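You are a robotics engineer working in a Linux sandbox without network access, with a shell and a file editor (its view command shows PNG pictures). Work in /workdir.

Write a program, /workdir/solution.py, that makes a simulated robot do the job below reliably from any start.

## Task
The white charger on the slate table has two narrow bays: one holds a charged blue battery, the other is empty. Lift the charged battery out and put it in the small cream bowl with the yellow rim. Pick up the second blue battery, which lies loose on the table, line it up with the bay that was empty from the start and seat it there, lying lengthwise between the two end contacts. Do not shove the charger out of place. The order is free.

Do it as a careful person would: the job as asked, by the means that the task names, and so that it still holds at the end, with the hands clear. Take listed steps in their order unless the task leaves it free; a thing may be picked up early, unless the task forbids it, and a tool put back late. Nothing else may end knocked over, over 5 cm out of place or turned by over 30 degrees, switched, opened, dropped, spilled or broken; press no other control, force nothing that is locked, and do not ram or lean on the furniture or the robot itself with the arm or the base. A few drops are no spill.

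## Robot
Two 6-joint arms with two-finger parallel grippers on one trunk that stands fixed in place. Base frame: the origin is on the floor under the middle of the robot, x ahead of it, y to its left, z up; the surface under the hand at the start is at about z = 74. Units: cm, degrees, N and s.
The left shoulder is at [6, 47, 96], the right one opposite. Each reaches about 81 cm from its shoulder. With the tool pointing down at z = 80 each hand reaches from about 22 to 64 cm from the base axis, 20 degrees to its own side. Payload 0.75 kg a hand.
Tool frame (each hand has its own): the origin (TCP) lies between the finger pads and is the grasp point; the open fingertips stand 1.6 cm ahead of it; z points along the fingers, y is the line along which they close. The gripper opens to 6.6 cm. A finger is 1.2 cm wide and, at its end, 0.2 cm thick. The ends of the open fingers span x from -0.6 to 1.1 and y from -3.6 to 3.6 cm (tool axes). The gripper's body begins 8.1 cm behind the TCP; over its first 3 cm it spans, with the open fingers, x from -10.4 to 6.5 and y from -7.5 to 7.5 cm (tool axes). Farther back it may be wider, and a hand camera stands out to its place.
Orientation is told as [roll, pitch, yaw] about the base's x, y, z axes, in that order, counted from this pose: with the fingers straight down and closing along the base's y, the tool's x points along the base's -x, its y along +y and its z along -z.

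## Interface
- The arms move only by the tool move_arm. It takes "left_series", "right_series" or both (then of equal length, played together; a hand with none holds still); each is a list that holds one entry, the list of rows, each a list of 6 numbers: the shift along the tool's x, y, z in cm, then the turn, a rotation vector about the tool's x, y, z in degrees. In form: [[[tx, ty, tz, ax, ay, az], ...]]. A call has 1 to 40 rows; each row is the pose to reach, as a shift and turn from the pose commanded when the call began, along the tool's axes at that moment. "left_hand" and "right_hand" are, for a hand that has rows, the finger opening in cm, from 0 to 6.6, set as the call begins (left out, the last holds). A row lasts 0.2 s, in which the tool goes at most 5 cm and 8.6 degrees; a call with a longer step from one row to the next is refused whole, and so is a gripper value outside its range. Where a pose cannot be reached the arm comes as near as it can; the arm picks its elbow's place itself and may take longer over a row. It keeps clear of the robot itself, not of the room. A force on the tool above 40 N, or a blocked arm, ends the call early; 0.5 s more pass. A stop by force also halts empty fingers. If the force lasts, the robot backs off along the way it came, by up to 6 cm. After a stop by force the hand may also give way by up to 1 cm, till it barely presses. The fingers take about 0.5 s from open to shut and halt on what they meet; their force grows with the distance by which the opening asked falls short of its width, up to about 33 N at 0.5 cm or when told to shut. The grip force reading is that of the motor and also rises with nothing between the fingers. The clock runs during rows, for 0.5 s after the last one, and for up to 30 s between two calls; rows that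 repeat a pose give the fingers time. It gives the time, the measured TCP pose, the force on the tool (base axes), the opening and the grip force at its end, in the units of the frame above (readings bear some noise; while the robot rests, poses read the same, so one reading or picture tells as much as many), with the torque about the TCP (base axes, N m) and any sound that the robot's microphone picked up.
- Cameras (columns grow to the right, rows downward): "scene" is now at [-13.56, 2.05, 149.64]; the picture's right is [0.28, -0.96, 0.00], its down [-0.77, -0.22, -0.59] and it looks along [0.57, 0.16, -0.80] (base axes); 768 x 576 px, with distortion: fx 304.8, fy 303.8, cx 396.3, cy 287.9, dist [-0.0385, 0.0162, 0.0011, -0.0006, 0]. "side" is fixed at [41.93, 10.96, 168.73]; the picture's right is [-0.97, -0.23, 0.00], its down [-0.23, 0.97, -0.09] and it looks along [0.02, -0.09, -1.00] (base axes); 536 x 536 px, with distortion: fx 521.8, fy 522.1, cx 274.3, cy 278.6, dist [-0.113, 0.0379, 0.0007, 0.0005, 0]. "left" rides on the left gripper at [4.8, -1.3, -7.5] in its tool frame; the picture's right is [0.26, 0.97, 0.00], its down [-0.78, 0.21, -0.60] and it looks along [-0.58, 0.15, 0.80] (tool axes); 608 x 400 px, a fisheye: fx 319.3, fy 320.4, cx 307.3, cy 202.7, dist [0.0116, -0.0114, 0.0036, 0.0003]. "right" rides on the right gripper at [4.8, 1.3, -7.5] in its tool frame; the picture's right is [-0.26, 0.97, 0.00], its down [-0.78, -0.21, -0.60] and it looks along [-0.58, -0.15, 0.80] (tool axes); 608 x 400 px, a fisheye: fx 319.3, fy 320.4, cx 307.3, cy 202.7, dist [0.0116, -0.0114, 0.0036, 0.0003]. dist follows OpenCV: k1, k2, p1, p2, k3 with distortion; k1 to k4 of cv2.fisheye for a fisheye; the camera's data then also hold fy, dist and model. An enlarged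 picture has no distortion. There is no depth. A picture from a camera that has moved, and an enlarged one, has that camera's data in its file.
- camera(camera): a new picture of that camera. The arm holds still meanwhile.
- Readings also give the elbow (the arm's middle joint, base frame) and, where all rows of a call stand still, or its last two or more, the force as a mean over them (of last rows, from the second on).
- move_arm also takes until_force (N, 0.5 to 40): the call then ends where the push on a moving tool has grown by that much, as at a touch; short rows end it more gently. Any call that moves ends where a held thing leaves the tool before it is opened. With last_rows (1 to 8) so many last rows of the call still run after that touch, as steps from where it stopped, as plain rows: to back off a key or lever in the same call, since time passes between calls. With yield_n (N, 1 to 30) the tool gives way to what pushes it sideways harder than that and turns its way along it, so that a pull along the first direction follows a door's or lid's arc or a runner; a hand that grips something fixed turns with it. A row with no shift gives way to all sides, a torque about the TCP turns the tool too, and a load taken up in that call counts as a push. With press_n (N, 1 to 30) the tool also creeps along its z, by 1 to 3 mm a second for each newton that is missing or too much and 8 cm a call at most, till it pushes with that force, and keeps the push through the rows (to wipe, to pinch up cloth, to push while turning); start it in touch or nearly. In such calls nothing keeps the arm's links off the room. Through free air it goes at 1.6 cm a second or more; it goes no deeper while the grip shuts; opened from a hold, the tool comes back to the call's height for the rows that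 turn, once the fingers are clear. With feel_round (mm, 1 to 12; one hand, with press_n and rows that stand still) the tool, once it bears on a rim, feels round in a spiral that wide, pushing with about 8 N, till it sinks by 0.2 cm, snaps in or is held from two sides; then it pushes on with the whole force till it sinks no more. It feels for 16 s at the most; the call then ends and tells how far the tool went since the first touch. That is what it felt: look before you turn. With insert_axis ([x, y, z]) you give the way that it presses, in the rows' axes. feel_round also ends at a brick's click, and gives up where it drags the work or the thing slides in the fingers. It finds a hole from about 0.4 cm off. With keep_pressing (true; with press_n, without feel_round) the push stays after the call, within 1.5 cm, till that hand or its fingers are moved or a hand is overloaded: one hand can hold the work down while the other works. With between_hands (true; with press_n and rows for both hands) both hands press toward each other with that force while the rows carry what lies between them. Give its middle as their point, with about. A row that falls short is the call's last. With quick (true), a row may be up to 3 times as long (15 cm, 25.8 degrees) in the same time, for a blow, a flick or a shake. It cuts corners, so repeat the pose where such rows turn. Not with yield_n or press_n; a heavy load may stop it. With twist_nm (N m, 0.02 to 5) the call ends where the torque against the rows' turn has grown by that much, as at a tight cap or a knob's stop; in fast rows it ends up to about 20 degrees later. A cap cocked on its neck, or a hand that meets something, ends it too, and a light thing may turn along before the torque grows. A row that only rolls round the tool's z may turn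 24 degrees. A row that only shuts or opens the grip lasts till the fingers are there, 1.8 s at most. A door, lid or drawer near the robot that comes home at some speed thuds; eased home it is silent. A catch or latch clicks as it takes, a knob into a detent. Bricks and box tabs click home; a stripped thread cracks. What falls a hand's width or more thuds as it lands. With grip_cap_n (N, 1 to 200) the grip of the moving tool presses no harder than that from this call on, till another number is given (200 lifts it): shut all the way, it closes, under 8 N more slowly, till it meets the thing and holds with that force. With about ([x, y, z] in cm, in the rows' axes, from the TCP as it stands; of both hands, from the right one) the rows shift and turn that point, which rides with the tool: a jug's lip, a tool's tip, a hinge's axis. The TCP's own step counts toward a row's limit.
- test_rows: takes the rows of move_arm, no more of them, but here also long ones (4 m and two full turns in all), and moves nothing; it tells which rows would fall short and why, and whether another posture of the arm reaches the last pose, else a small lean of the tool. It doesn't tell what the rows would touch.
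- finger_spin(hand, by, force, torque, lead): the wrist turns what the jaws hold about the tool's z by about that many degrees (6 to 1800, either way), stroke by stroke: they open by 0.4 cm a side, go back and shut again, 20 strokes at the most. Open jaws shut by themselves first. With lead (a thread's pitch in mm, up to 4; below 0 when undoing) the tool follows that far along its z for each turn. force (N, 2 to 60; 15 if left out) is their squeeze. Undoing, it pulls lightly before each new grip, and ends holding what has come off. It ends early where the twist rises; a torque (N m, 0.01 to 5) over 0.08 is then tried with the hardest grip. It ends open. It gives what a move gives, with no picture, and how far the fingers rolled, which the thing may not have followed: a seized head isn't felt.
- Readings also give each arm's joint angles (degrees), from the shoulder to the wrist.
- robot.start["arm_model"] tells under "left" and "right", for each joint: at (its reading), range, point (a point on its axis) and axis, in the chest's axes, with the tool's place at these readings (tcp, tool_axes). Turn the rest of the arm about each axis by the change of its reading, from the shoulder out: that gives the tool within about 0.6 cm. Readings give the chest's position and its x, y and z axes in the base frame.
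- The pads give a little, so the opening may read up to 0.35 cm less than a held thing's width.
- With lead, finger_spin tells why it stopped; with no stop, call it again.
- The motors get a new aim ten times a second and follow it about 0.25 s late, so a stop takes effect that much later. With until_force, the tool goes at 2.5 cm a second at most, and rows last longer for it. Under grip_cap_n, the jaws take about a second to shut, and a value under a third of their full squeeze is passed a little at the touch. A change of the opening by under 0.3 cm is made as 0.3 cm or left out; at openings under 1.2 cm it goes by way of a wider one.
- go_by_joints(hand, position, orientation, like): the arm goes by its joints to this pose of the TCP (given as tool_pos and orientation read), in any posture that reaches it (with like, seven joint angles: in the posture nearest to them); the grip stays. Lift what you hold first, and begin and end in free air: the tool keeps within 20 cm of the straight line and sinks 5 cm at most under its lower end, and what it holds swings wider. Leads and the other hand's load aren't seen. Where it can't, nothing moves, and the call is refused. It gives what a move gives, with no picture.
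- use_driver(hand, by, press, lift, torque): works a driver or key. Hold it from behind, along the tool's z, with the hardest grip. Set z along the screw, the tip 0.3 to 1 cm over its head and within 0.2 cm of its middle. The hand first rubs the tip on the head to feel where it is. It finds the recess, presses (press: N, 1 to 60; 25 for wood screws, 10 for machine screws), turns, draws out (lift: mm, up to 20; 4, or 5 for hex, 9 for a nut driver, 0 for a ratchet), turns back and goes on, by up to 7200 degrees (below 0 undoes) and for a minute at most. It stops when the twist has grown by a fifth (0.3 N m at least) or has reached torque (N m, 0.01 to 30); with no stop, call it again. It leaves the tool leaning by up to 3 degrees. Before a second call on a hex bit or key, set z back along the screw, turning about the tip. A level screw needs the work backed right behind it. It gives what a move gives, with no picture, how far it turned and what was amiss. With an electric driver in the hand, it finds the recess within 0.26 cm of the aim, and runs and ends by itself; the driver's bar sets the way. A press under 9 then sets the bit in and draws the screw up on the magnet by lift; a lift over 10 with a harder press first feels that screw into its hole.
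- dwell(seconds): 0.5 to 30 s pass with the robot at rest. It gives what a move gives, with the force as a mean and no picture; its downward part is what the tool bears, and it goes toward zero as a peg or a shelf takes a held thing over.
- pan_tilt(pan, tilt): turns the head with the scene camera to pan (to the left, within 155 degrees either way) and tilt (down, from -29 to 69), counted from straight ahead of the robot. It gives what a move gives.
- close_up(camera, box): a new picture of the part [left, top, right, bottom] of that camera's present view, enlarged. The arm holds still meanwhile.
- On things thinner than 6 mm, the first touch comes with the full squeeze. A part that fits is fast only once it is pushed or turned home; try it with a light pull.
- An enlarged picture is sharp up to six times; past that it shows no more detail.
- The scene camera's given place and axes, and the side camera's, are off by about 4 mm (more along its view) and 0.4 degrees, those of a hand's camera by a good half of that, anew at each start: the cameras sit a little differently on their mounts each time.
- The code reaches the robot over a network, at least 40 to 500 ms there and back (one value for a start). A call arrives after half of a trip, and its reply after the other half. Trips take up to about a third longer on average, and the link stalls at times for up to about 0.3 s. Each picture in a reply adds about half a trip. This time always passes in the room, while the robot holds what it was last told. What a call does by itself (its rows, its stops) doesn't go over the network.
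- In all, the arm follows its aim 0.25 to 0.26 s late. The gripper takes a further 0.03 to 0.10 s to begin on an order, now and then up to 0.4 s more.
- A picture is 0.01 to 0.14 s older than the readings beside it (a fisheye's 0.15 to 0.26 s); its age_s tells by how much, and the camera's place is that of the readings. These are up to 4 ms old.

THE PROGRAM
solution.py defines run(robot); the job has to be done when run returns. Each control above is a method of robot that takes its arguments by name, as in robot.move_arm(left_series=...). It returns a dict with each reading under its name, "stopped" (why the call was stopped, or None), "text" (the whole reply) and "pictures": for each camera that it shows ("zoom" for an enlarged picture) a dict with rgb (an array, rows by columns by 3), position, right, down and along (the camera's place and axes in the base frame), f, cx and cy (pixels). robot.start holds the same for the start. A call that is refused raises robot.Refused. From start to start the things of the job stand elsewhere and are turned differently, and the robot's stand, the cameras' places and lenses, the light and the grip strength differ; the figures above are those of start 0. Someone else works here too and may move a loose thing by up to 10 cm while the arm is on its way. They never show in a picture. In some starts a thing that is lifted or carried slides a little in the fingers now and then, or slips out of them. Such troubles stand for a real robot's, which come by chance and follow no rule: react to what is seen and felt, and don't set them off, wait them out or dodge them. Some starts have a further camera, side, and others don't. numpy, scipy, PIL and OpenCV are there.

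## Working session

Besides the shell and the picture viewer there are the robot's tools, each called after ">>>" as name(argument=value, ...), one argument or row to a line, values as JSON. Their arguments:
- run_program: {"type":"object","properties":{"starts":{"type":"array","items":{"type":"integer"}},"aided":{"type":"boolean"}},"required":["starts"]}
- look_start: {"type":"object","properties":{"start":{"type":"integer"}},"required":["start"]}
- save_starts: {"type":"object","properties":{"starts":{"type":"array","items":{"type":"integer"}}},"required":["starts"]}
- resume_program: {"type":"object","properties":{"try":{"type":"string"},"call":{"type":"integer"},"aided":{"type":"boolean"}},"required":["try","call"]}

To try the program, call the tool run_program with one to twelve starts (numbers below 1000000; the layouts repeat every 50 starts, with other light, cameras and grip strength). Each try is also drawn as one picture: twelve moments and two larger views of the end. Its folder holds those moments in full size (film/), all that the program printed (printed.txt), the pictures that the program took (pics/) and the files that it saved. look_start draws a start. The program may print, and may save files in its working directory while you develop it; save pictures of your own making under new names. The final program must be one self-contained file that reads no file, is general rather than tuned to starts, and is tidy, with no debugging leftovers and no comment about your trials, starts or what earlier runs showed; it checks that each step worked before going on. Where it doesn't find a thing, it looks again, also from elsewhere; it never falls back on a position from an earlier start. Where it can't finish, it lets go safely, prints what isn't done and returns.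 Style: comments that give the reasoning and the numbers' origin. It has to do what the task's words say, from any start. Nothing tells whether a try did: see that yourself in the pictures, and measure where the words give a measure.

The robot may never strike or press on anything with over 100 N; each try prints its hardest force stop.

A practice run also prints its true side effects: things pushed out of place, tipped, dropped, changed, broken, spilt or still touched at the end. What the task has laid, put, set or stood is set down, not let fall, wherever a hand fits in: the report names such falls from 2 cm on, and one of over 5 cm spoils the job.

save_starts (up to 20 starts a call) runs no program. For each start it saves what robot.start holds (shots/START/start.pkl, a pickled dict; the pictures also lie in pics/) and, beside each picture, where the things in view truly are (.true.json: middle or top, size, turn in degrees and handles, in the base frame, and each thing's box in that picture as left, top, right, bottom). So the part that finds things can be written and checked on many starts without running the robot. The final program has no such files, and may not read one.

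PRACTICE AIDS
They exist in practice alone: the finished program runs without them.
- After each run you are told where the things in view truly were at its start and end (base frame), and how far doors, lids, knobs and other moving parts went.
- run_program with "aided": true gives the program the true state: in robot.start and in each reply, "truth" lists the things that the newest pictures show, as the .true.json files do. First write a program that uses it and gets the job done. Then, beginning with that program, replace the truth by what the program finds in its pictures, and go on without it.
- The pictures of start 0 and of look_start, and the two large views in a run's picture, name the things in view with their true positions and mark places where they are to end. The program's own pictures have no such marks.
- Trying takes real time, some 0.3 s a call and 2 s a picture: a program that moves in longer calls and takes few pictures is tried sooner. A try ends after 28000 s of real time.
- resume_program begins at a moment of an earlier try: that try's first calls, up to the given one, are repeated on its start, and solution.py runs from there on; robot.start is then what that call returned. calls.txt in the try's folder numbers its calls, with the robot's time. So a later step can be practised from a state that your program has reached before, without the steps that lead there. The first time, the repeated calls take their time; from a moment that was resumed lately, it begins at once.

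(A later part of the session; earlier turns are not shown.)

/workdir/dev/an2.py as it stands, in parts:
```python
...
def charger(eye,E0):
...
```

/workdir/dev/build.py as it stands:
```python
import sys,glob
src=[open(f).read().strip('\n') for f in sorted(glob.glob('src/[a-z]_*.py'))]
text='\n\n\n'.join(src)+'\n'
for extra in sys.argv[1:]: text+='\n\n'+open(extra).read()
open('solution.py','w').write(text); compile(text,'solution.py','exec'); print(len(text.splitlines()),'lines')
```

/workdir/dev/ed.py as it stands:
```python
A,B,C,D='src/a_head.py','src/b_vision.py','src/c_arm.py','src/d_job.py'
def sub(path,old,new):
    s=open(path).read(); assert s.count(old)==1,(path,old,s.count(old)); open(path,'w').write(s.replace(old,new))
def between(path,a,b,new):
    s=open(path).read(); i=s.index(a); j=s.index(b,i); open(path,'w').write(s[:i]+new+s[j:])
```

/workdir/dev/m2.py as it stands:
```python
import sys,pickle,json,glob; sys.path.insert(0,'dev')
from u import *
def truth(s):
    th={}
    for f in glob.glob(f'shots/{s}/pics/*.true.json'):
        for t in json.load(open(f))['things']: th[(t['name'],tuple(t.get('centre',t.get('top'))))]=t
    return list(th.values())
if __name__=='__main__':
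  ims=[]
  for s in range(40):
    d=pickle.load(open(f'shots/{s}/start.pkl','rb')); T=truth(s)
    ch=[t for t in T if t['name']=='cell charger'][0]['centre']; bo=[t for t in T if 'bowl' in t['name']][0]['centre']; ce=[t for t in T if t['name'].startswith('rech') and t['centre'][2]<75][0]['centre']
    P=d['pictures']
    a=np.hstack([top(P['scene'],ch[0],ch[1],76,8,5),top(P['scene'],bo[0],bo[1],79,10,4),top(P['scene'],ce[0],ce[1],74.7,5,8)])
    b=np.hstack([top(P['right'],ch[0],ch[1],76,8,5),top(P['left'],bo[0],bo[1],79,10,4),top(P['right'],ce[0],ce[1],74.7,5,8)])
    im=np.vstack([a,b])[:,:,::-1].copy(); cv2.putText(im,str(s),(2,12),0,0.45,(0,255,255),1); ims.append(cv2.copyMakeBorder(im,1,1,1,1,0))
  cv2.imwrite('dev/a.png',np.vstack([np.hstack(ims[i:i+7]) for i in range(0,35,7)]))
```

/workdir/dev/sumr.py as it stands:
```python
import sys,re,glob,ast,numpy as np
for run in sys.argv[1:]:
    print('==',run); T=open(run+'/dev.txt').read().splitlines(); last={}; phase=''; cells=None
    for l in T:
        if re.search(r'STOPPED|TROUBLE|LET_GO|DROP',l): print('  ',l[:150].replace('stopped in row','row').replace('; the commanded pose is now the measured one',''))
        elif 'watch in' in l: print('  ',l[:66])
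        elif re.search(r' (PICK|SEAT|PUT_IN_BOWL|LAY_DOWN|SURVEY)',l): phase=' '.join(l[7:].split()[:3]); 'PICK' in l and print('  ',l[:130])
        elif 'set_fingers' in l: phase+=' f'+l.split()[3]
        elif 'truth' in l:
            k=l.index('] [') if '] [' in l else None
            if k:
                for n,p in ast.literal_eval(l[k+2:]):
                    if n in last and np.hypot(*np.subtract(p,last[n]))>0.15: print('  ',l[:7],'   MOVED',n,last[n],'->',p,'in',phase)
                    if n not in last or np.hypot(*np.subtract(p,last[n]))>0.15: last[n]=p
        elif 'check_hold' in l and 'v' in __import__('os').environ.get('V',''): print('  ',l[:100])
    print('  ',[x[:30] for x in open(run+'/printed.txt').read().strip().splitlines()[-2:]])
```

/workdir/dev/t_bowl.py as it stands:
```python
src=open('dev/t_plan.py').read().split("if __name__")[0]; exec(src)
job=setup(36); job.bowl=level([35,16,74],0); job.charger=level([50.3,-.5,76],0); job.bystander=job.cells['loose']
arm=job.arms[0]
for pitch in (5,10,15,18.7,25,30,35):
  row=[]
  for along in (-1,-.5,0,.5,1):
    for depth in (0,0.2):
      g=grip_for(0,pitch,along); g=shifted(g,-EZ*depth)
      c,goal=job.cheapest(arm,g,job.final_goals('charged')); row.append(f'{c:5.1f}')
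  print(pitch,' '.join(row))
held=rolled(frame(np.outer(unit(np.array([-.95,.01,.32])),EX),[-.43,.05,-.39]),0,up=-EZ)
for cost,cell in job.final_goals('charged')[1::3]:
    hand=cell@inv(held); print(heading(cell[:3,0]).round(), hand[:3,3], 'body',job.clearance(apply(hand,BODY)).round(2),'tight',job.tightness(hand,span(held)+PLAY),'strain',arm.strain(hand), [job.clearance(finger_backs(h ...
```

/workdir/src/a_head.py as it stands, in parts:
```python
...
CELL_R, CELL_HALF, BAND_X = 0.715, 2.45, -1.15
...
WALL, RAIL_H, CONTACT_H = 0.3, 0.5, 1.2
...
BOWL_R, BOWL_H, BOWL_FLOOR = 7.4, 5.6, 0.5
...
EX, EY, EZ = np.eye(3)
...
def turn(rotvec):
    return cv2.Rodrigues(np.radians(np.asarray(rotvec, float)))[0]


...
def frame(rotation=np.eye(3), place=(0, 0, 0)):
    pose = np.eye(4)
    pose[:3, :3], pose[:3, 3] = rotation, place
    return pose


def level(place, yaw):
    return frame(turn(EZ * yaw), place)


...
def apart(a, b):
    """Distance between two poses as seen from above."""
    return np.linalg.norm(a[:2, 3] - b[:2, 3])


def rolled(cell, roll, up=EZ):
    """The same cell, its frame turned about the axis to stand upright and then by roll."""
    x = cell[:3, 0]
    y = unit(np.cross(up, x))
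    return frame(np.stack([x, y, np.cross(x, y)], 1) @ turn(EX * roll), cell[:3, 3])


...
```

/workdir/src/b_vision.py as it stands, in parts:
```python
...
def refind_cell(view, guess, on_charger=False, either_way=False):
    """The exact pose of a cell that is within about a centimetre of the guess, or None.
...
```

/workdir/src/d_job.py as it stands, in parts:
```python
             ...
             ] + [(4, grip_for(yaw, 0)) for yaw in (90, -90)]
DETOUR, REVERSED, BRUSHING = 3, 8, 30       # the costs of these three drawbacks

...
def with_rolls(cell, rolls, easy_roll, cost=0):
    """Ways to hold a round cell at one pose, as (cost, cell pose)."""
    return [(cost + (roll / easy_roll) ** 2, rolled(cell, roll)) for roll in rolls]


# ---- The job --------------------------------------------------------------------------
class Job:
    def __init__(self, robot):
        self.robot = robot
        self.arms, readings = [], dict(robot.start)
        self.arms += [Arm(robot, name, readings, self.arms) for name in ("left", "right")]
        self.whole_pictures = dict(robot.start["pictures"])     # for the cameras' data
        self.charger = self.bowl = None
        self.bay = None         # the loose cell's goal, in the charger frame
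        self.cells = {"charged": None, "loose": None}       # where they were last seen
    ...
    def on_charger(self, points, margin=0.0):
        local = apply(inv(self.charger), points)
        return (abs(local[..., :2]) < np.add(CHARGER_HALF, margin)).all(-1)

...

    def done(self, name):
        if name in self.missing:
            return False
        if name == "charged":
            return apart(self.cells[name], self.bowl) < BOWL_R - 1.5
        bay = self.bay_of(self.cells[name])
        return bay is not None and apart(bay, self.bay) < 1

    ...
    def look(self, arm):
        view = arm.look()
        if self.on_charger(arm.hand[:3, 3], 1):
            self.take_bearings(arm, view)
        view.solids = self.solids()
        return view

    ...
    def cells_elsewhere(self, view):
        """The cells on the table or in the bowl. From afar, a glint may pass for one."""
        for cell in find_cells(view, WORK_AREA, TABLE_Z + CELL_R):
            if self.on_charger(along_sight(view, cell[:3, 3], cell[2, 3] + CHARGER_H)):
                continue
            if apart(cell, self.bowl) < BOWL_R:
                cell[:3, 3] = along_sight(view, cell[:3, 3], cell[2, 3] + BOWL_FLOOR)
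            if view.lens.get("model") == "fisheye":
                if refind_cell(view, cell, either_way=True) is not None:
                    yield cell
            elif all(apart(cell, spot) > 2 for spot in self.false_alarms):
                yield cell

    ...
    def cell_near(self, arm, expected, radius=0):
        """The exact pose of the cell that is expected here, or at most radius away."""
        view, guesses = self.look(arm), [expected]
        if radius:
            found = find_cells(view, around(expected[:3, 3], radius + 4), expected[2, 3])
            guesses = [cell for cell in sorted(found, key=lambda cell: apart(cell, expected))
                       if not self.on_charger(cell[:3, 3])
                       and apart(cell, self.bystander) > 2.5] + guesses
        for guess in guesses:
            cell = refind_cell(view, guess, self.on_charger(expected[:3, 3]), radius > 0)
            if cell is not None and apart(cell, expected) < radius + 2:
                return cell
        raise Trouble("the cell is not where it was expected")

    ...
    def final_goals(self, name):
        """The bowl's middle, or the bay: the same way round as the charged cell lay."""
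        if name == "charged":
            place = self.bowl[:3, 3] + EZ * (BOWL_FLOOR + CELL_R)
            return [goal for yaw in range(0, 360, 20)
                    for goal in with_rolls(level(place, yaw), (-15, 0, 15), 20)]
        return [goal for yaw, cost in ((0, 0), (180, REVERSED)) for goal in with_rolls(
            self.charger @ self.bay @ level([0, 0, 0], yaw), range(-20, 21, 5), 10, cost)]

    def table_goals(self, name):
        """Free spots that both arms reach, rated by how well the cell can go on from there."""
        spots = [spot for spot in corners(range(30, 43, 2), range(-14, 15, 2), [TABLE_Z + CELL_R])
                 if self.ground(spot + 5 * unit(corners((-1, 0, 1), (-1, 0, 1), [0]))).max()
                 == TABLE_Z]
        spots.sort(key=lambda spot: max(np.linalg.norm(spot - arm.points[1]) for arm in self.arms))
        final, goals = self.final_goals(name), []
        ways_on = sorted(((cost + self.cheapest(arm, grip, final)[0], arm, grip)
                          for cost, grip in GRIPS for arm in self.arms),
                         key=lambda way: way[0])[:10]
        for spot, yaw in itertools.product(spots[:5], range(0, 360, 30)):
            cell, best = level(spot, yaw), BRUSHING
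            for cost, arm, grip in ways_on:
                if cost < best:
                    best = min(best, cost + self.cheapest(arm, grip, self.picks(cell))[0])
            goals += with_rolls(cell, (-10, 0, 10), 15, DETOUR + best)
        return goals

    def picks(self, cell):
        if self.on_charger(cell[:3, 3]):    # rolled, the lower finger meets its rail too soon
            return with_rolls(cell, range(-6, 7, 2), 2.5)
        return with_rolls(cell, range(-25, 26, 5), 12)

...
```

View /tmp/a.png

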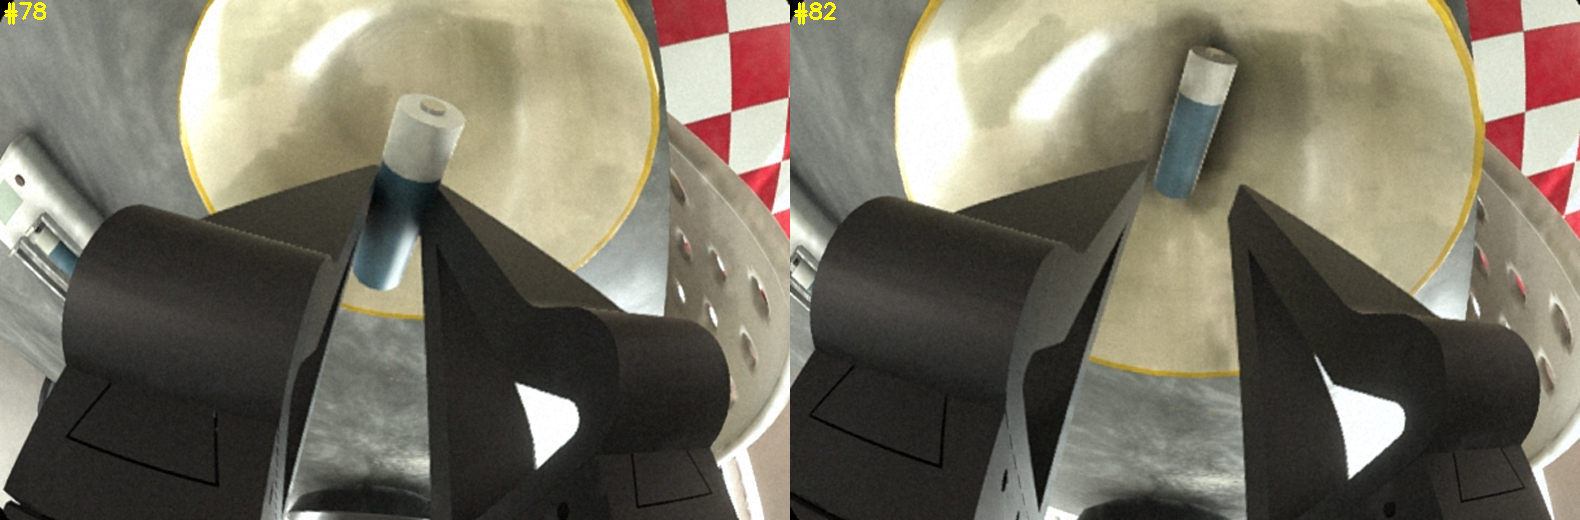

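```bash
cd /workdir && cp -r src dev/src_v6 && cat > /tmp/e.py <<'EOF'
exec(open('dev/ed.py').read())
sub(D,'''    return [(cost + (roll / easy_roll) ** 2, rolled(cell, roll)) for roll in rolls]
''','''    return [(cost + (roll / easy_roll) ** 2, rolled(cell, roll)) for roll in rolls]


def set_downs(place, yaw, cost=0):
    """Ways to set a cell down: level or, for one that sits badly in the fingers, end first."""
    ways = []
    for tilt in (0, 15, -15):
        raised = place + EZ * CELL_HALF * abs(np.sin(np.radians(tilt)))
        cell = level(raised, yaw) @ frame(turn(EY * tilt))
        ways += with_rolls(cell, (-12, 0, 12), 17, cost + END_FIRST * (tilt != 0))
    return ways
''')
sub(D,'''DETOUR, REVERSED, BRUSHING = 3, 8, 30       # the costs of these three drawbacks''',
'''DETOUR, END_FIRST, REVERSED, BRUSHING = 3, 7, 8, 30     # the costs of these drawbacks''')
sub(D,'''            return [goal for yaw in range(0, 360, 20)
                    for goal in with_rolls(level(place, yaw), (-15, 0, 15), 20)]''',
'''            return [goal for yaw in range(0, 360, 20) for goal in set_downs(place, yaw)]''')
sub(D,'''            goals += with_rolls(cell, (-10, 0, 10), 15, DETOUR + best)''','''            goals += set_downs(spot, yaw, DETOUR + best)''')
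sub(D,'''    def done(self, name):''','''    def in_bowl(self, cell):
        """In the bowl a cell rolls to the middle. One further out lies under the rim."""
        return apart(cell, self.bowl) < 0.6 * BOWL_R

    def done(self, name):''')
sub(D,'''            return apart(self.cells[name], self.bowl) < BOWL_R - 1.5''','''            return self.in_bowl(self.cells[name])''')
sub(D,'''            if apart(cell, self.bowl) < BOWL_R:
''','''            if self.in_bowl(cell):
''')
sub(D,'''        view, guesses = self.look(arm), [expected]
''','''        view, guesses, on_charger = self.look(arm), [expected], self.on_charger(expected[:3, 3])
''')
sub(D,'''            cell = refind_cell(view, guess, self.on_charger(expected[:3, 3]), radius > 0)
            if cell is not None and apart(cell, expected) < radius + 2:
                return cell
''','''            cell = refind_cell(view, guess, on_charger, radius > 0)
            if cell is not None and apart(cell, expected) < radius + 2:
                return cell
        if on_charger:      # measured from both sides, and the charger gives the bearings
            return expected
''')
sub(D,'''        if self.on_charger(cell[:3, 3]):    # rolled, the lower finger meets its rail too soon
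            return''','''        if self.on_charger(cell[:3, 3]) and cell[2, 3] < self.charger[2, 3] + RAIL_H + 0.5:
            # Down between the rails: rolled, the lower finger would meet its rail too soon.
            return''')
EOF
python3 /tmp/e.py && python3 dev/t_bowl.py | head -8 && (time python3 dev/t_plan.py 0 1 2 3 4 5 6 7 8 9 10 11 12) 2>&1 | cut -c1-250; nproc
```

```text
5   0.0   0.0   0.0   0.0   0.0   0.0   0.0   0.0   0.0   0.0
10   0.2   0.2   0.2   0.2   0.2   0.2   0.2   0.2   0.2   0.2
15   0.4   7.0   0.4   0.4   0.4   0.4   0.4   0.4   0.4   0.4
18.7   7.0   7.0   0.5   7.0   0.5   0.6   0.5   0.6   0.5   0.6
25   7.0   7.0   7.0   7.0   7.0   7.0   7.0   7.0   7.0   7.1
30   7.1   7.1   7.1   7.2   7.2   7.2   7.2   7.3   7.2   7.3
35   7.0   7.1   7.3   7.4   7.4   7.4   7.4   7.5   7.5   7.5
0.0 [34.7 16.  74.7] body 1.15 tight inf strain 0.1968034997201907 [np.float64(0.14), np.float64(0.14), np.float64(0.14)]
0 [49.7  0. ] r p30 r2>[30  0] h0 r0 c5.4/19.3 3s , l p5 r0>[49 21] h0 r0 c0.0/0.0 3s  ##  r p10 r5>[30  0] h-150 r0 c4.4/8.7 3s , l p30 r0>[51  2] h0 r-5 c1.3/1.3 3s
1 [44.6 -5. ] r p10 r0>[30  0] h0 r0 c3.1/10.6 4s , l p5 r0>[36 14] h0 r0 c0.0/0.0 4s  ##  r p20 r-5>[46 -3] h0 r5 c2.0/2.0 4s
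2 [54.6 -5. ] r p30 r0>[30 -4] h120 r0 c4.9/11.2 7s , l p10 r0>[38 10] h20 r0 c0.2/0.2 7s  ##  r p30 r0>[56 -3] h0 r15 c3.7/3.7 2s
3 [ 44.7 -10. ] r p15 r0>[27  8] h100 r0 c0.4/0.4 7s  ##  r p10 r0>[46 -8] h0 r0 c0.1/0.1 3s
4 [49.7  0. ] r p30 r2>[30  0] h0 r0 c5.4/19.2 4s , l p5 r0>[34 24] h-140 r0 c0.0/0.0 4s  ##  r p5 r0>[30  0] h0 r0 c4.3/4.6 3s , l p30 r0>[51  2] h0 r-5 c1.2/1.2 4s
5 [44.7 -5. ] r p15 r0>[30  0] h0 r0 c3.1/inf 3s , l p5 r0>[49 12] h-40 r0 c0.0/0.0 3s  ##  r p20 r-5>[32 -2] h-30 r0 c3.9/4.3 3s , r p25 r0>[46 -3] h0 r0 c0.3/0.3 3s
6 [ 49.6 -10. ] r p15 r0>[30  0] h0 r0 c3.1/inf 3s , l p5 r0>[44 15] h0 r0 c0.0/0.0 3s  ##  r p10 r0>[30  0] h150 r0 c3.2/6.0 3s , r p25 r0>[51 -8] h0 r0 c0.2/0.2 3s
7 [44.6 -5. ] r p15 r0>[30  0] h0 r0 c3.1/inf 3s , l p5 r0>[40 20] h0 r0 c0.0/0.0 3s  ##  r p20 r-5>[46 -3] h0 r5 c0.9/0.9 4s
8 [ 49.6 -10. ] r p15 r0>[32  0] h30 r0 c3.5/inf 5s , l p15 r0>[54 12] h140 r0 c0.4/0.4 5s  ##  r p15 r0>[51 -8] h0 r5 c0.9/0.9 4s
9 [49.7 -5. ] r p25 r0>[30  0] h0 r0 c3.3/inf 3s , l p5 r0>[38 22] h40 r0 c0.0/0.0 3s  ##  r p30 r0>[51 -3] h0 r5 c1.1/1.1 3s
10 [49.6 -5. ] r p25 r0>[30  0] h0 r0 c3.3/inf 3s , l p5 r0>[39 16] h0 r0 c0.0/0.0 4s  ##  r p30 r5>[51 -3] h0 r5 c1.4/1.4 4s
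11 [44.6 -5. ] r p15 r0>[30  0] h0 r0 c3.1/inf 3s , l p5 r0>[45 17] h0 r0 c0.0/0.0 4s  ##  r p15 r0>[46 -3] h0 r5 c0.6/0.6 4s
12 [ 44.7 -10. ] r p10 r0>[30  0] h0 r0 c3.1/inf 4s , l p5 r0>[49 11] h-40 r0 c0.1/0.1 5s  ##  r p10 r0>[46 -8] h0 r0 c0.0/0.0 4s

real	2m37.608s
user	2m36.850s
sys	0m0.044s
2
```

```bash
cd /workdir && python3 dev/build.py dev/trace.py && python3 -c "import ast;ast.parse(open('solution.py').read())" && grep -c DROP solution.py
```

```text
1610 lines
0
```

>>> run_program(
  starts=[100,101,102,103,104,105,106,107,108,109,110,111],
  aided=true,
)

```text
start 100: the program ran to its end; ended at 284 s after 121 calls; force stops 0; side effects: none; picture: runs/021_start100/film.png
truly, at the start (base frame, cm): rechargeable cell middle [51.3, -2.1, 76.7], turned -90.0 degrees; small mixing bowl middle [48.9, 20.9, 76.8], turned -68.0 degrees; rechargeable cell middle [54.9, -17.6, 74.7], turned -171.0 degrees; left charger bay top [51.2, 2.2, 76.0], turned -90.0 degrees; cell charger middle [49.7, 0.0, 75.6], turned -90.0 degrees; cell charger cord middle [62.6, 1.5, 77.2]; cell charger plug middle [73.0, 0.0, 76.1], turned -90.0 degrees
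truly, at the end (base frame, cm): rechargeable cell middle [48.8, 20.9, 75.2], turned -89.0 degrees; small mixing bowl middle [48.9, 20.9, 76.8], turned -68.0 degrees; rechargeable cell middle [51.2, 2.2, 76.7], turned 91.0 degrees; left charger bay top [51.2, 2.2, 76.0], turned -90.0 degrees
Done: the loose cell seated in the empty bay.
Done: the charged cell in the bowl.

start 101: the program ran to its end; ended at 349 s after 153 calls; force stops 0; side effects: none; picture: runs/021_start101/film.png
truly, at the start (base frame, cm): rechargeable cell middle [46.2, -7.1, 76.7], turned -90.0 degrees; small mixing bowl middle [35.8, 13.7, 76.8], turned 170.0 degrees; rechargeable cell middle [39.6, -27.8, 74.7], turned 141.0 degrees; left charger bay top [46.2, -2.8, 76.0], turned -90.0 degrees; cell charger middle [44.6, -5.0, 75.6], turned -90.0 degrees; cell charger cord middle [57.6, -3.4, 77.2]; cell charger plug middle [68.0, -5.0, 76.1], turned -90.0 degrees
truly, at the end (base frame, cm): rechargeable cell middle [35.7, 13.6, 75.2], turned -70.0 degrees; small mixing bowl middle [35.8, 13.7, 76.8], turned 170.0 degrees; rechargeable cell middle [46.0, -2.7, 76.7], turned -91.0 degrees; left charger bay top [46.2, -2.7, 76.0], turned -91.0 degrees; cell charger middle [44.6, -4.9, 75.6], turned -91.0 degrees
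Looking again: the right arm was stopped: stopped in row 8 (right hand): the held thing left the tool; the commanded pose is now the measured one.
Looking again: the right arm was stopped: stopped in row 8 (right hand): the held thing left the tool; the commanded pose is now the measured one.
Done: the loose cell seated in the empty bay.
Done: the charged cell in the bowl.

start 102: the program ran to its end; ended at 229 s after 100 calls; force stops 0; side effects: none; picture: runs/021_start102/film.png
truly, at the start (base frame, cm): rechargeable cell middle [56.2, -7.1, 76.7], turned -90.0 degrees; small mixing bowl middle [37.5, 9.5, 76.8], turned 78.0 degrees; rechargeable cell middle [57.7, -15.2, 74.7], turned -26.0 degrees; left charger bay top [56.2, -2.8, 76.0], turned -90.0 degrees; cell charger middle [54.6, -5.0, 75.6], turned -90.0 degrees
truly, at the end (base frame, cm): rechargeable cell middle [41.8, 17.2, 75.2], turned -89.0 degrees; small mixing bowl middle [41.9, 17.2, 76.8], turned 78.0 degrees; rechargeable cell middle [56.2, -2.4, 76.7], turned -90.0 degrees; left charger bay top [56.2, -2.6, 76.0], turned -90.0 degrees
Done: the loose cell seated in the empty bay.
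Done: the charged cell in the bowl.

start 103: the program ran to its end; ended at 188 s after 74 calls; force stops 0; side effects: none; picture: runs/021_start103/film.png
truly, at the start (base frame, cm): rechargeable cell middle [46.2, -12.1, 76.7], turned -90.0 degrees; small mixing bowl middle [27.2, 7.5, 76.8], turned -84.0 degrees; rechargeable cell middle [32.0, -28.8, 74.7], turned 44.0 degrees; left charger bay top [46.2, -7.8, 76.0], turned -90.0 degrees; cell charger middle [44.6, -10.0, 75.6], turned -90.0 degrees; cell charger cord middle [57.6, -8.4, 77.2]; cell charger plug middle [68.0, -10.0, 76.1], turned -90.0 degrees
truly, at the end (base frame, cm): rechargeable cell middle [27.1, 7.3, 75.2], turned -10.0 degrees; small mixing bowl middle [27.2, 7.5, 76.8], turned -84.0 degrees; rechargeable cell middle [46.3, -7.7, 76.7], turned -90.0 degrees; left charger bay top [46.2, -7.6, 76.0], turned -90.0 degrees; cell charger middle [44.7, -9.8, 75.6], turned -90.0 degrees
Done: the loose cell seated in the empty bay.
Done: the charged cell in the bowl.

start 104: the program ran to its end; ended at 353 s after 161 calls; force stops 0; side effects: none; picture: runs/021_start104/film.png
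truly, at the start (base frame, cm): rechargeable cell middle [51.3, -2.1, 76.7], turned -90.0 degrees; small mixing bowl middle [34.0, 24.3, 76.8], turned 107.0 degrees; rechargeable cell middle [42.3, -23.8, 74.7], turned -95.0 degrees; left charger bay top [51.2, 2.2, 76.0], turned -90.0 degrees; cell charger middle [49.7, 0.0, 75.6], turned -90.0 degrees; cell charger cord middle [62.6, 1.6, 77.2]; cell charger plug middle [73.0, 0.0, 76.1], turned -90.0 degrees
truly, at the end (base frame, cm): rechargeable cell middle [34.0, 24.3, 75.2], turned 130.0 degrees; small mixing bowl middle [34.0, 24.3, 76.8], turned 107.0 degrees; rechargeable cell middle [51.1, 2.5, 76.7], turned -90.0 degrees; left charger bay top [51.2, 2.4, 76.0], turned -90.0 degrees
Looking again: the left arm was stopped: stopped in row 15 (left hand): the held thing left the tool; the commanded pose is now the measured one.
Done: the loose cell seated in the empty bay.
Done: the charged cell in the bowl.

start 105: the program ran to its end; ended at 277 s after 130 calls; force stops 0; side effects: none; picture: runs/021_start105/film.png
truly, at the start (base frame, cm): rechargeable cell middle [46.2, -7.1, 76.7], turned -90.0 degrees; small mixing bowl middle [48.7, 11.8, 76.8], turned -3.0 degrees; rechargeable cell middle [25.6, -19.7, 74.7], turned -150.0 degrees; left charger bay top [46.2, -2.8, 76.0], turned -90.0 degrees; cell charger middle [44.6, -5.0, 75.6], turned -90.0 degrees; cell charger cord middle [57.6, -3.4, 77.2]; cell charger plug middle [68.0, -5.0, 76.1], turned -90.0 degrees
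truly, at the end (base frame, cm): rechargeable cell middle [48.5, 11.9, 75.2], turned -90.0 degrees; small mixing bowl middle [48.7, 11.8, 76.8], turned -3.0 degrees; rechargeable cell middle [46.2, -2.8, 76.7], turned -89.0 degrees; left charger bay top [46.2, -2.8, 76.0], turned -90.0 degrees; cell charger middle [44.7, -5.0, 75.6], turned -90.0 degrees
Done: the loose cell seated in the empty bay.
Done: the charged cell in the bowl.

start 106: the program ran to its end; ended at 259 s after 115 calls; force stops 0; side effects: none; picture: runs/021_start106/film.png
truly, at the start (base frame, cm): rechargeable cell middle [51.2, -12.1, 76.7], turned -90.0 degrees; small mixing bowl middle [44.3, 14.9, 76.8], turned -89.0 degrees; rechargeable cell middle [58.3, -26.9, 74.7], turned 90.0 degrees; left charger bay top [51.2, -7.8, 76.0], turned -90.0 degrees; cell charger middle [49.6, -10.0, 75.6], turned -90.0 degrees; cell charger cord middle [62.6, -8.5, 77.2]; cell charger plug middle [73.0, -10.0, 76.1], turned -90.0 degrees
truly, at the end (base frame, cm): rechargeable cell middle [44.6, 15.1, 75.2], turned -89.0 degrees; small mixing bowl middle [44.3, 14.9, 76.8], turned -89.0 degrees; rechargeable cell middle [51.1, -7.6, 76.7], turned -90.0 degrees; left charger bay top [51.2, -7.8, 76.0], turned -90.0 degrees; cell charger middle [49.6, -10.0, 75.6], turned -90.0 degrees
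Done: the loose cell seated in the empty bay.
Done: the charged cell in the bowl.

start 107: the program ran to its end; ended at 224 s after 96 calls; force stops 0; side effects: none; picture: runs/021_start107/film.png
truly, at the start (base frame, cm): rechargeable cell middle [46.2, -7.1, 76.7], turned -90.0 degrees; small mixing bowl middle [40.5, 19.8, 76.8], turned 65.0 degrees; rechargeable cell middle [36.5, -32.7, 74.7], turned 169.0 degrees; left charger bay top [46.2, -2.8, 76.0], turned -90.0 degrees; cell charger middle [44.6, -5.0, 75.6], turned -90.0 degrees; cell charger cord middle [57.6, -3.4, 77.2]; cell charger plug middle [68.0, -5.0, 76.1], turned -90.0 degrees
truly, at the end (base frame, cm): rechargeable cell middle [40.6, 19.7, 75.2], turned -90.0 degrees; small mixing bowl middle [40.5, 19.8, 76.8], turned 65.0 degrees; rechargeable cell middle [46.1, -2.7, 76.7], turned -90.0 degrees; left charger bay top [46.2, -2.8, 76.0], turned -90.0 degrees; cell charger middle [44.6, -5.0, 75.6], turned -90.0 degrees
Done: the loose cell seated in the empty bay.
Done: the charged cell in the bowl.

start 108: the program ran to its end; ended at 260 s after 99 calls; force stops 0; side effects: none; picture: runs/021_start108/film.png
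truly, at the start (base frame, cm): rechargeable cell middle [51.2, -12.1, 76.7], turned -90.0 degrees; small mixing bowl middle [53.6, 11.5, 76.8], turned -108.0 degrees; rechargeable cell middle [54.8, -34.6, 74.7], turned 60.0 degrees; left charger bay top [51.2, -7.8, 76.0], turned -90.0 degrees; cell charger middle [49.6, -10.0, 75.6], turned -90.0 degrees; cell charger cord middle [62.6, -8.5, 77.2]
truly, at the end (base frame, cm): rechargeable cell middle [53.8, 11.8, 75.2], turned -130.0 degrees; small mixing bowl middle [53.6, 11.5, 76.8], turned -108.0 degrees; rechargeable cell middle [51.2, -8.0, 76.7], turned -90.0 degrees; left charger bay top [51.2, -7.9, 76.0], turned -90.0 degrees; cell charger middle [49.6, -10.1, 75.6], turned -90.0 degrees
Done: the loose cell seated in the empty bay.
Done: the charged cell in the bowl.

start 109: the program ran to its end; ended at 256 s after 96 calls; force stops 0; side effects: none; picture: runs/021_start109/film.png
truly, at the start (base frame, cm): rechargeable cell middle [51.2, -7.1, 76.7], turned -90.0 degrees; small mixing bowl middle [37.8, 21.7, 76.8], turned -127.0 degrees; rechargeable cell middle [47.8, -29.8, 74.7], turned -18.0 degrees; left charger bay top [51.2, -2.8, 76.0], turned -90.0 degrees; cell charger middle [49.6, -5.0, 75.6], turned -90.0 degrees; cell charger cord middle [62.6, -3.5, 77.2]
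truly, at the end (base frame, cm): rechargeable cell middle [37.7, 21.7, 75.2], turned -50.0 degrees; small mixing bowl middle [37.8, 21.7, 76.8], turned -127.0 degrees; rechargeable cell middle [51.3, -2.8, 76.7], turned -90.0 degrees; left charger bay top [51.2, -2.7, 76.0], turned -90.0 degrees
Done: the loose cell seated in the empty bay.
Done: the charged cell in the bowl.

start 110: the program ran to its end; ended at 256 s after 115 calls; force stops 0; side effects: none; picture: runs/021_start110/film.png
truly, at the start (base frame, cm): rechargeable cell middle [51.3, -7.1, 76.7], turned -90.0 degrees; small mixing bowl middle [38.9, 15.7, 76.8], turned -23.0 degrees; rechargeable cell middle [38.1, -32.6, 74.7], turned 46.0 degrees; left charger bay top [51.2, -2.8, 76.0], turned -90.0 degrees; cell charger middle [49.7, -5.0, 75.6], turned -90.0 degrees; cell charger cord middle [62.6, -3.4, 77.2]
truly, at the end (base frame, cm): rechargeable cell middle [39.1, 15.8, 75.2], turned -90.0 degrees; small mixing bowl middle [38.9, 15.7, 76.8], turned -23.0 degrees; rechargeable cell middle [51.3, -2.6, 76.7], turned -90.0 degrees; left charger bay top [51.2, -2.7, 76.0], turned -90.0 degrees
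Looking again: the right arm was stopped: stopped in row 6 (right hand): the held thing left the tool; the commanded pose is now the measured one.
Done: the loose cell seated in the empty bay.
Done: the charged cell in the bowl.

start 111: the program ran to its end; ended at 244 s after 101 calls; force stops 0; side effects: none; picture: runs/021_start111/film.png
truly, at the start (base frame, cm): rechargeable cell middle [46.2, -7.1, 76.7], turned -90.0 degrees; small mixing bowl middle [44.6, 17.3, 76.8], turned 4.0 degrees; rechargeable cell middle [48.0, -16.9, 74.7], turned -79.0 degrees; left charger bay top [46.2, -2.8, 76.0], turned -90.0 degrees; cell charger middle [44.6, -5.0, 75.6], turned -90.0 degrees; cell charger cord middle [57.6, -3.4, 77.2]; cell charger plug middle [68.0, -5.0, 76.1], turned -90.0 degrees
truly, at the end (base frame, cm): rechargeable cell middle [44.3, 17.2, 75.2], turned -70.0 degrees; small mixing bowl middle [44.6, 17.3, 76.8], turned 4.0 degrees; rechargeable cell middle [46.1, -2.9, 76.7], turned -90.0 degrees; left charger bay top [46.2, -2.8, 76.0], turned -90.0 degrees; cell charger middle [44.7, -5.0, 75.6], turned -90.0 degrees
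Done: the loose cell seated in the empty bay.
Done: the charged cell in the bowl.
```

```bash
cd /workdir && python3 dev/sumr.py runs/021_start10{0,1,2,4} runs/021_start110 | cut -c1-170
```

```text
== runs/021_start100
     36.0 PICK charged right [-0.87  0.00  0.50] pitch 30 roll 0 at [50.56 -2.47 76.63] h-0.1 t-0.1
     86.1 PICK charged left [-1.00  0.00  0.09] pitch 5 roll 0 at [ 30.00   0.12  74.46] h-0.3 t0.3
    132.2 PICK loose right [ 0.98 -0.00 -0.17] pitch 10 roll 5 at [ 54.01 -17.92  74.72] h-76.0 t0.0
    138.9 PICK loose right [-0.98  0.00  0.17] pitch 10 roll 0 at [ 47.98 -15.83  74.70] h13.4 t0.0
    149.6 PICK loose right [ 0.98 -0.00 -0.17] pitch 10 roll 0 at [ 49.37 -15.53  74.40] h-166.7 t-2.1
    192.7 PICK loose left [-0.87  0.00  0.50] pitch 30 roll 0 at [ 29.84   0.14  74.59] h-119.9 t-1.2
    235.7   watch in bay frame [-0.18  0.04  2.64] h0.7 t-1.1 held [ 
    238.6   watch in bay frame [ 0.23 -0.32  2.11] h0.1 t0.9 held [ 0
    241.4   watch in bay frame [-0.00 -0.07  0.73] h0.2 t0.6 held [ 0
   ['Done: the loose cell seated in', 'Done: the charged cell in the ']
== runs/021_start101
     36.8 PICK charged right [-0.98  0.00  0.17] pitch 10 roll 0 at [46.68 -7.59 76.63] h-0.1 t-0.1
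     59.0 STOPPED row 8 (right hand): the held thing left the tool
     59.0 LET_GO charged right
     60.1 TROUBLE Trouble('the right arm was stopped: row 8 (right hand): the held thing left the tool; the commanded pose is now the measured
     92.1 PICK charged right [-0.97  0.00  0.26] pitch 15 roll 0 at [46.44 -7.71 76.66] h0.2 t-0.4
    114.8 STOPPED row 8 (right hand): the held thing left the tool
    114.8 LET_GO charged right
    115.9 TROUBLE Trouble('the right arm was stopped: row 8 (right hand): the held thing left the tool; the commanded pose is now the measured
    146.3 PICK charged right [-0.94  0.00  0.34] pitch 20 roll 0 at [46.63 -7.67 76.70] h-2.5 t0.4
    195.7 PICK charged left [-1.00  0.00  0.09] pitch 5 roll 0 at [ 30.03   0.14  74.66] h-0.2 t0.2
    257.2 PICK loose right [-0.94  0.00  0.34] pitch 20 roll -10 at [ 39.80 -28.66  74.72] h-132.0 t0.0
    301.7   watch in bay frame [-0.21 -0.28  2.27] h-0.3 t-2.0 held [
    304.7   watch in bay frame [ 0.07  0.20  1.68] h-0.8 t0.7 held [ 
    307.6   watch in bay frame [-0.22 -0.23  0.06] h-0.9 t-0.0 held [
   ['Done: the loose cell seated in', 'Done: the charged cell in the ']
== runs/021_start102
     38.1 PICK charged right [-0.87  0.00  0.50] pitch 30 roll 0 at [56.55 -6.94 76.63] h0.0 t-0.2
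     59.3     MOVED rger [54.6, -5.0] -> [54.7, -4.8] in PICK charged right f1.9 f0
     91.6 PICK charged left [-1.00  0.00  0.09] pitch 5 roll 0 at [30.04 -1.75 74.45] h-1.0 t0.8
     98.7     MOVED bowl [37.5, 9.5] -> [41.9, 17.2] in PICK charged left f2.23
    136.8 PICK loose right [-0.87  0.00  0.50] pitch 30 roll 0 at [ 57.98 -14.87  74.72] h64.0 t0.0
    179.4   watch in bay frame [-0.17 -0.29  2.72] h0.3 t-1.1 held [ 
    184.0   watch in bay frame [ 0.28  0.25  2.13] h0.6 t1.9 held [ 0
    186.5   watch in bay frame [ 0.08  0.04  1.01] h0.6 t1.1 held [ 0
    188.7   watch in bay frame [ 0.04  0.01  0.88] h1.4 t2.3 held [ 0
   ['Done: the loose cell seated in', 'Done: the charged cell in the ']
== runs/021_start104
     35.5 PICK charged right [-0.87  0.00  0.50] pitch 30 roll 2 at [51.27 -2.22 76.61] h-0.1 t-0.2
     85.3 PICK charged left [-1.00  0.00  0.09] pitch 5 roll 0 at [ 29.91   0.06  74.39] h-1.4 t0.2
    147.5 PICK loose right [-0.98  0.00  0.17] pitch 10 roll 0 at [ 42.32 -23.92  74.72] h-4.0 t0.0
    191.9 PICK loose left [-0.87  0.00  0.50] pitch 30 roll 0 at [30.01 -0.04 74.41] h-0.3 t0.4
    222.2   watch in bay frame [-0.49  0.10  2.64] h0.5 t-1.4 held [ 
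    225.2   watch in bay frame [ 0.44 -0.24  2.00] h-0.3 t1.7 held [ 
    229.4   watch in bay frame [ 0.13 -0.14  1.75] h-0.0 t0.8 held [ 
    232.1   watch in bay frame [ 0.10  0.15  0.49] h2.1 t-11.9 held [
    261.6 PICK loose left [-0.87  0.00  0.50] pitch 30 roll -15 at [ 50.94   1.93  77.26] h1.2 t-15.2
    282.9     MOVED rger [49.7, 0.0] -> [49.7, 0.3] in PICK loose left f1.9
    314.7 STOPPED row 15 (left hand): the held thing left the tool
    314.7 LET_GO loose left
    315.7 TROUBLE Trouble('the left arm was stopped: row 15 (left hand): the held thing left the tool; the commanded pose is now the measured 
   ['Done: the loose cell seated in', 'Done: the charged cell in the ']
== runs/021_start110
     34.3 PICK charged right [-0.94  0.00  0.34] pitch 20 roll 0 at [51.71 -7.20 76.62] h0.5 t0.0
     65.7 STOPPED row 6 (right hand): the held thing left the tool
     65.7 LET_GO charged right
     66.7 TROUBLE Trouble('the right arm was stopped: row 6 (right hand): the held thing left the tool; the commanded pose is now the measured
     97.7 PICK charged left [-0.98  0.00  0.17] pitch 10 roll -10 at [35.41 -3.80 74.72] h8.0 t0.0
    106.8 PICK charged left [-1.00  0.00  0.09] pitch 5 roll -15 at [31.00 -6.93 74.37] h30.7 t0.9
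    161.3 PICK loose right [-0.87  0.00  0.50] pitch 30 roll 5 at [ 37.92 -32.62  74.72] h136.0 t0.0
    206.2   watch in bay frame [-0.54  0.33  2.79] h1.4 t2.4 held [ 0
    210.5   watch in bay frame [ 0.17  0.39  2.24] h-0.7 t-0.9 held [
    212.8   watch in bay frame [ 0.23  0.19  2.24] h-0.6 t-1.4 held [
    215.4   watch in bay frame [-0.02 -0.01  0.97] h0.9 t-1.3 held [ 
   ['Done: the loose cell seated in', 'Done: the charged cell in the ']
```

```bash
cd /workdir && python3 dev/sumr.py runs/021_start10{3,5,6,7,8,9} runs/021_start111 | cut -c1-150
```

```text
== runs/021_start103
     40.2 PICK charged right [-0.98  0.00  0.17] pitch 10 roll 0 at [ 47.63 -12.57  76.64] h0.3 t-0.2
     65.8     MOVED rger [44.6, -10.0] -> [44.7, -9.8] in PICK charged right f1.9 f0
     96.8 PICK loose right [-0.98  0.00  0.17] pitch 10 roll 0 at [ 32.91 -29.28  74.72] h136.0 t0.0
    140.4   watch in bay frame [-0.14 -0.21  2.76] h-0.4 t0.0 held [ 
    143.5   watch in bay frame [ 0.27  0.38  2.04] h-0.2 t-0.1 held [
    146.5   watch in bay frame [-0.12 -0.03  0.40] h-0.1 t-1.3 held [
   ['Done: the loose cell seated in', 'Done: the charged cell in the ']
== runs/021_start105
     35.3 PICK charged right [-0.98  0.00  0.17] pitch 10 roll 0 at [46.69 -6.76 76.62] h0.4 t-0.1
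     83.5 PICK charged left [-1.00  0.00  0.09] pitch 5 roll 0 at [ 29.93   0.21  74.51] h-0.0 t0.6
    138.3 PICK loose right [ 0.94 -0.00 -0.34] pitch 20 roll -5 at [ 25.78 -19.65  74.72] h-60.0 t0.0
    192.0 PICK loose right [-0.91  0.00  0.42] pitch 25 roll 0 at [ 32.27   0.04  74.54] h-30.1 t-1.3
    225.3   watch in bay frame [-0.15  0.02  2.80] h-0.2 t2.7 held [ 
    228.1   watch in bay frame [ 0.26  0.32  2.18] h-1.8 t-2.3 held [
    232.5   watch in bay frame [ 0.20  0.26  2.11] h-0.1 t-2.4 held [
    235.3   watch in bay frame [-0.03 -0.09  0.67] h-0.4 t-3.2 held [
   ['Done: the loose cell seated in', 'Done: the charged cell in the ']
== runs/021_start106
     34.3 PICK charged right [-0.98  0.00  0.17] pitch 10 roll 0 at [ 50.68 -11.99  76.62] h-0.0 t-0.2
     82.6 PICK charged left [-1.00  0.00  0.09] pitch 5 roll 0 at [29.93 -0.04 74.64] h0.0 t0.3
    124.9 PICK loose right [ 0.98 -0.00 -0.17] pitch 10 roll 0 at [ 57.24 -26.82  74.72] h-172.0 t0.0
    170.8 PICK loose right [-0.94  0.00  0.34] pitch 20 roll 0 at [29.87 -0.19 74.60] h149.9 t-1.7
    213.1   watch in bay frame [-0.11  0.08  2.78] h-0.2 t-1.0 held [
    215.8   watch in bay frame [ 0.21  0.25  2.31] h-1.4 t0.8 held [ 
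    218.4   watch in bay frame [-0.02 -0.00  0.76] h-0.2 t-0.2 held [
   ['Done: the loose cell seated in', 'Done: the charged cell in the ']
== runs/021_start107
     37.7 PICK charged right [-0.97  0.00  0.26] pitch 15 roll 0 at [46.12 -7.13 76.63] h-0.0 t-0.2
     87.8 PICK charged left [-1.00  0.00  0.09] pitch 5 roll 0 at [ 30.10   0.03  74.41] h0.0 t0.7
    135.9 PICK loose right [-0.94  0.00  0.34] pitch 20 roll -5 at [ 36.20 -32.99  74.72] h-100.0 t0.0
    173.1   watch in bay frame [-0.05 -0.04  2.60] h0.6 t-0.9 held [ 
    177.8   watch in bay frame [ 0.31  0.46  2.59] h-0.3 t1.5 held [ 
    181.1   watch in bay frame [-0.04  0.06  0.65] h-0.2 t1.4 held [ 
   ['Done: the loose cell seated in', 'Done: the charged cell in the ']
== runs/021_start108
     40.2 PICK charged right [-0.98  0.00  0.17] pitch 10 roll 0 at [ 50.83 -11.88  76.62] h0.1 t-0.2
     96.8 PICK charged left [-0.97  0.00  0.26] pitch 15 roll 0 at [ 29.99   0.16  74.66] h-0.2 t0.4
    145.7 PICK loose right [-0.97  0.00  0.26] pitch 15 roll 0 at [ 54.08 -34.10  74.72] h152.0 t0.0
    204.4   watch in bay frame [-0.09 -0.06  2.61] h-0.4 t-1.0 held [
    211.5   watch in bay frame [ 0.31  0.26  2.23] h0.1 t0.7 held [-0
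    215.2   watch in bay frame [ 0.05 -0.08  0.41] h-0.0 t0.8 held [-
   ['Done: the loose cell seated in', 'Done: the charged cell in the ']
== runs/021_start109
     38.5 PICK charged right [-0.91  0.00  0.42] pitch 25 roll 0 at [51.74 -6.79 76.61] h0.2 t-0.1
     93.8 PICK charged left [-1.00  0.00  0.09] pitch 5 roll 0 at [ 30.12   0.10  74.30] h-0.3 t1.4
    146.9 PICK loose right [-0.87  0.00  0.50] pitch 30 roll 0 at [ 48.19 -29.40  74.72] h72.0 t0.0
    198.8   watch in bay frame [-0.27 -0.08  2.70] h2.3 t3.4 held [ 0
    202.9   watch in bay frame [ 0.18  0.11  2.02] h-2.5 t-3.3 held [
    207.2   watch in bay frame [ 0.18  0.26  2.04] h-0.4 t-2.9 held [
    210.7   watch in bay frame [-0.02  0.06  0.88] h2.3 t2.0 held [ 0
   ['Done: the loose cell seated in', 'Done: the charged cell in the ']
== runs/021_start111
     39.0 PICK charged right [-0.97  0.00  0.26] pitch 15 roll 0 at [47.20 -7.28 76.63] h0.4 t0.1
     91.3 PICK charged left [-1.00  0.00  0.09] pitch 5 roll 0 at [ 29.86   0.10  74.54] h-1.8 t0.3
    153.2 PICK loose right [-0.94  0.00  0.34] pitch 20 roll 0 at [ 49.27 -17.23  74.72] h16.0 t0.0
    188.0   watch in bay frame [-0.10 -0.11  2.96] h-0.1 t1.7 held [ 
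    196.6   watch in bay frame [ 0.24  0.33  2.28] h-0.4 t-0.9 held [
    200.0   watch in bay frame [-0.14 -0.13  0.72] h-0.4 t-2.0 held [
   ['Done: the loose cell seated in', 'Done: the charged cell in the ']
```

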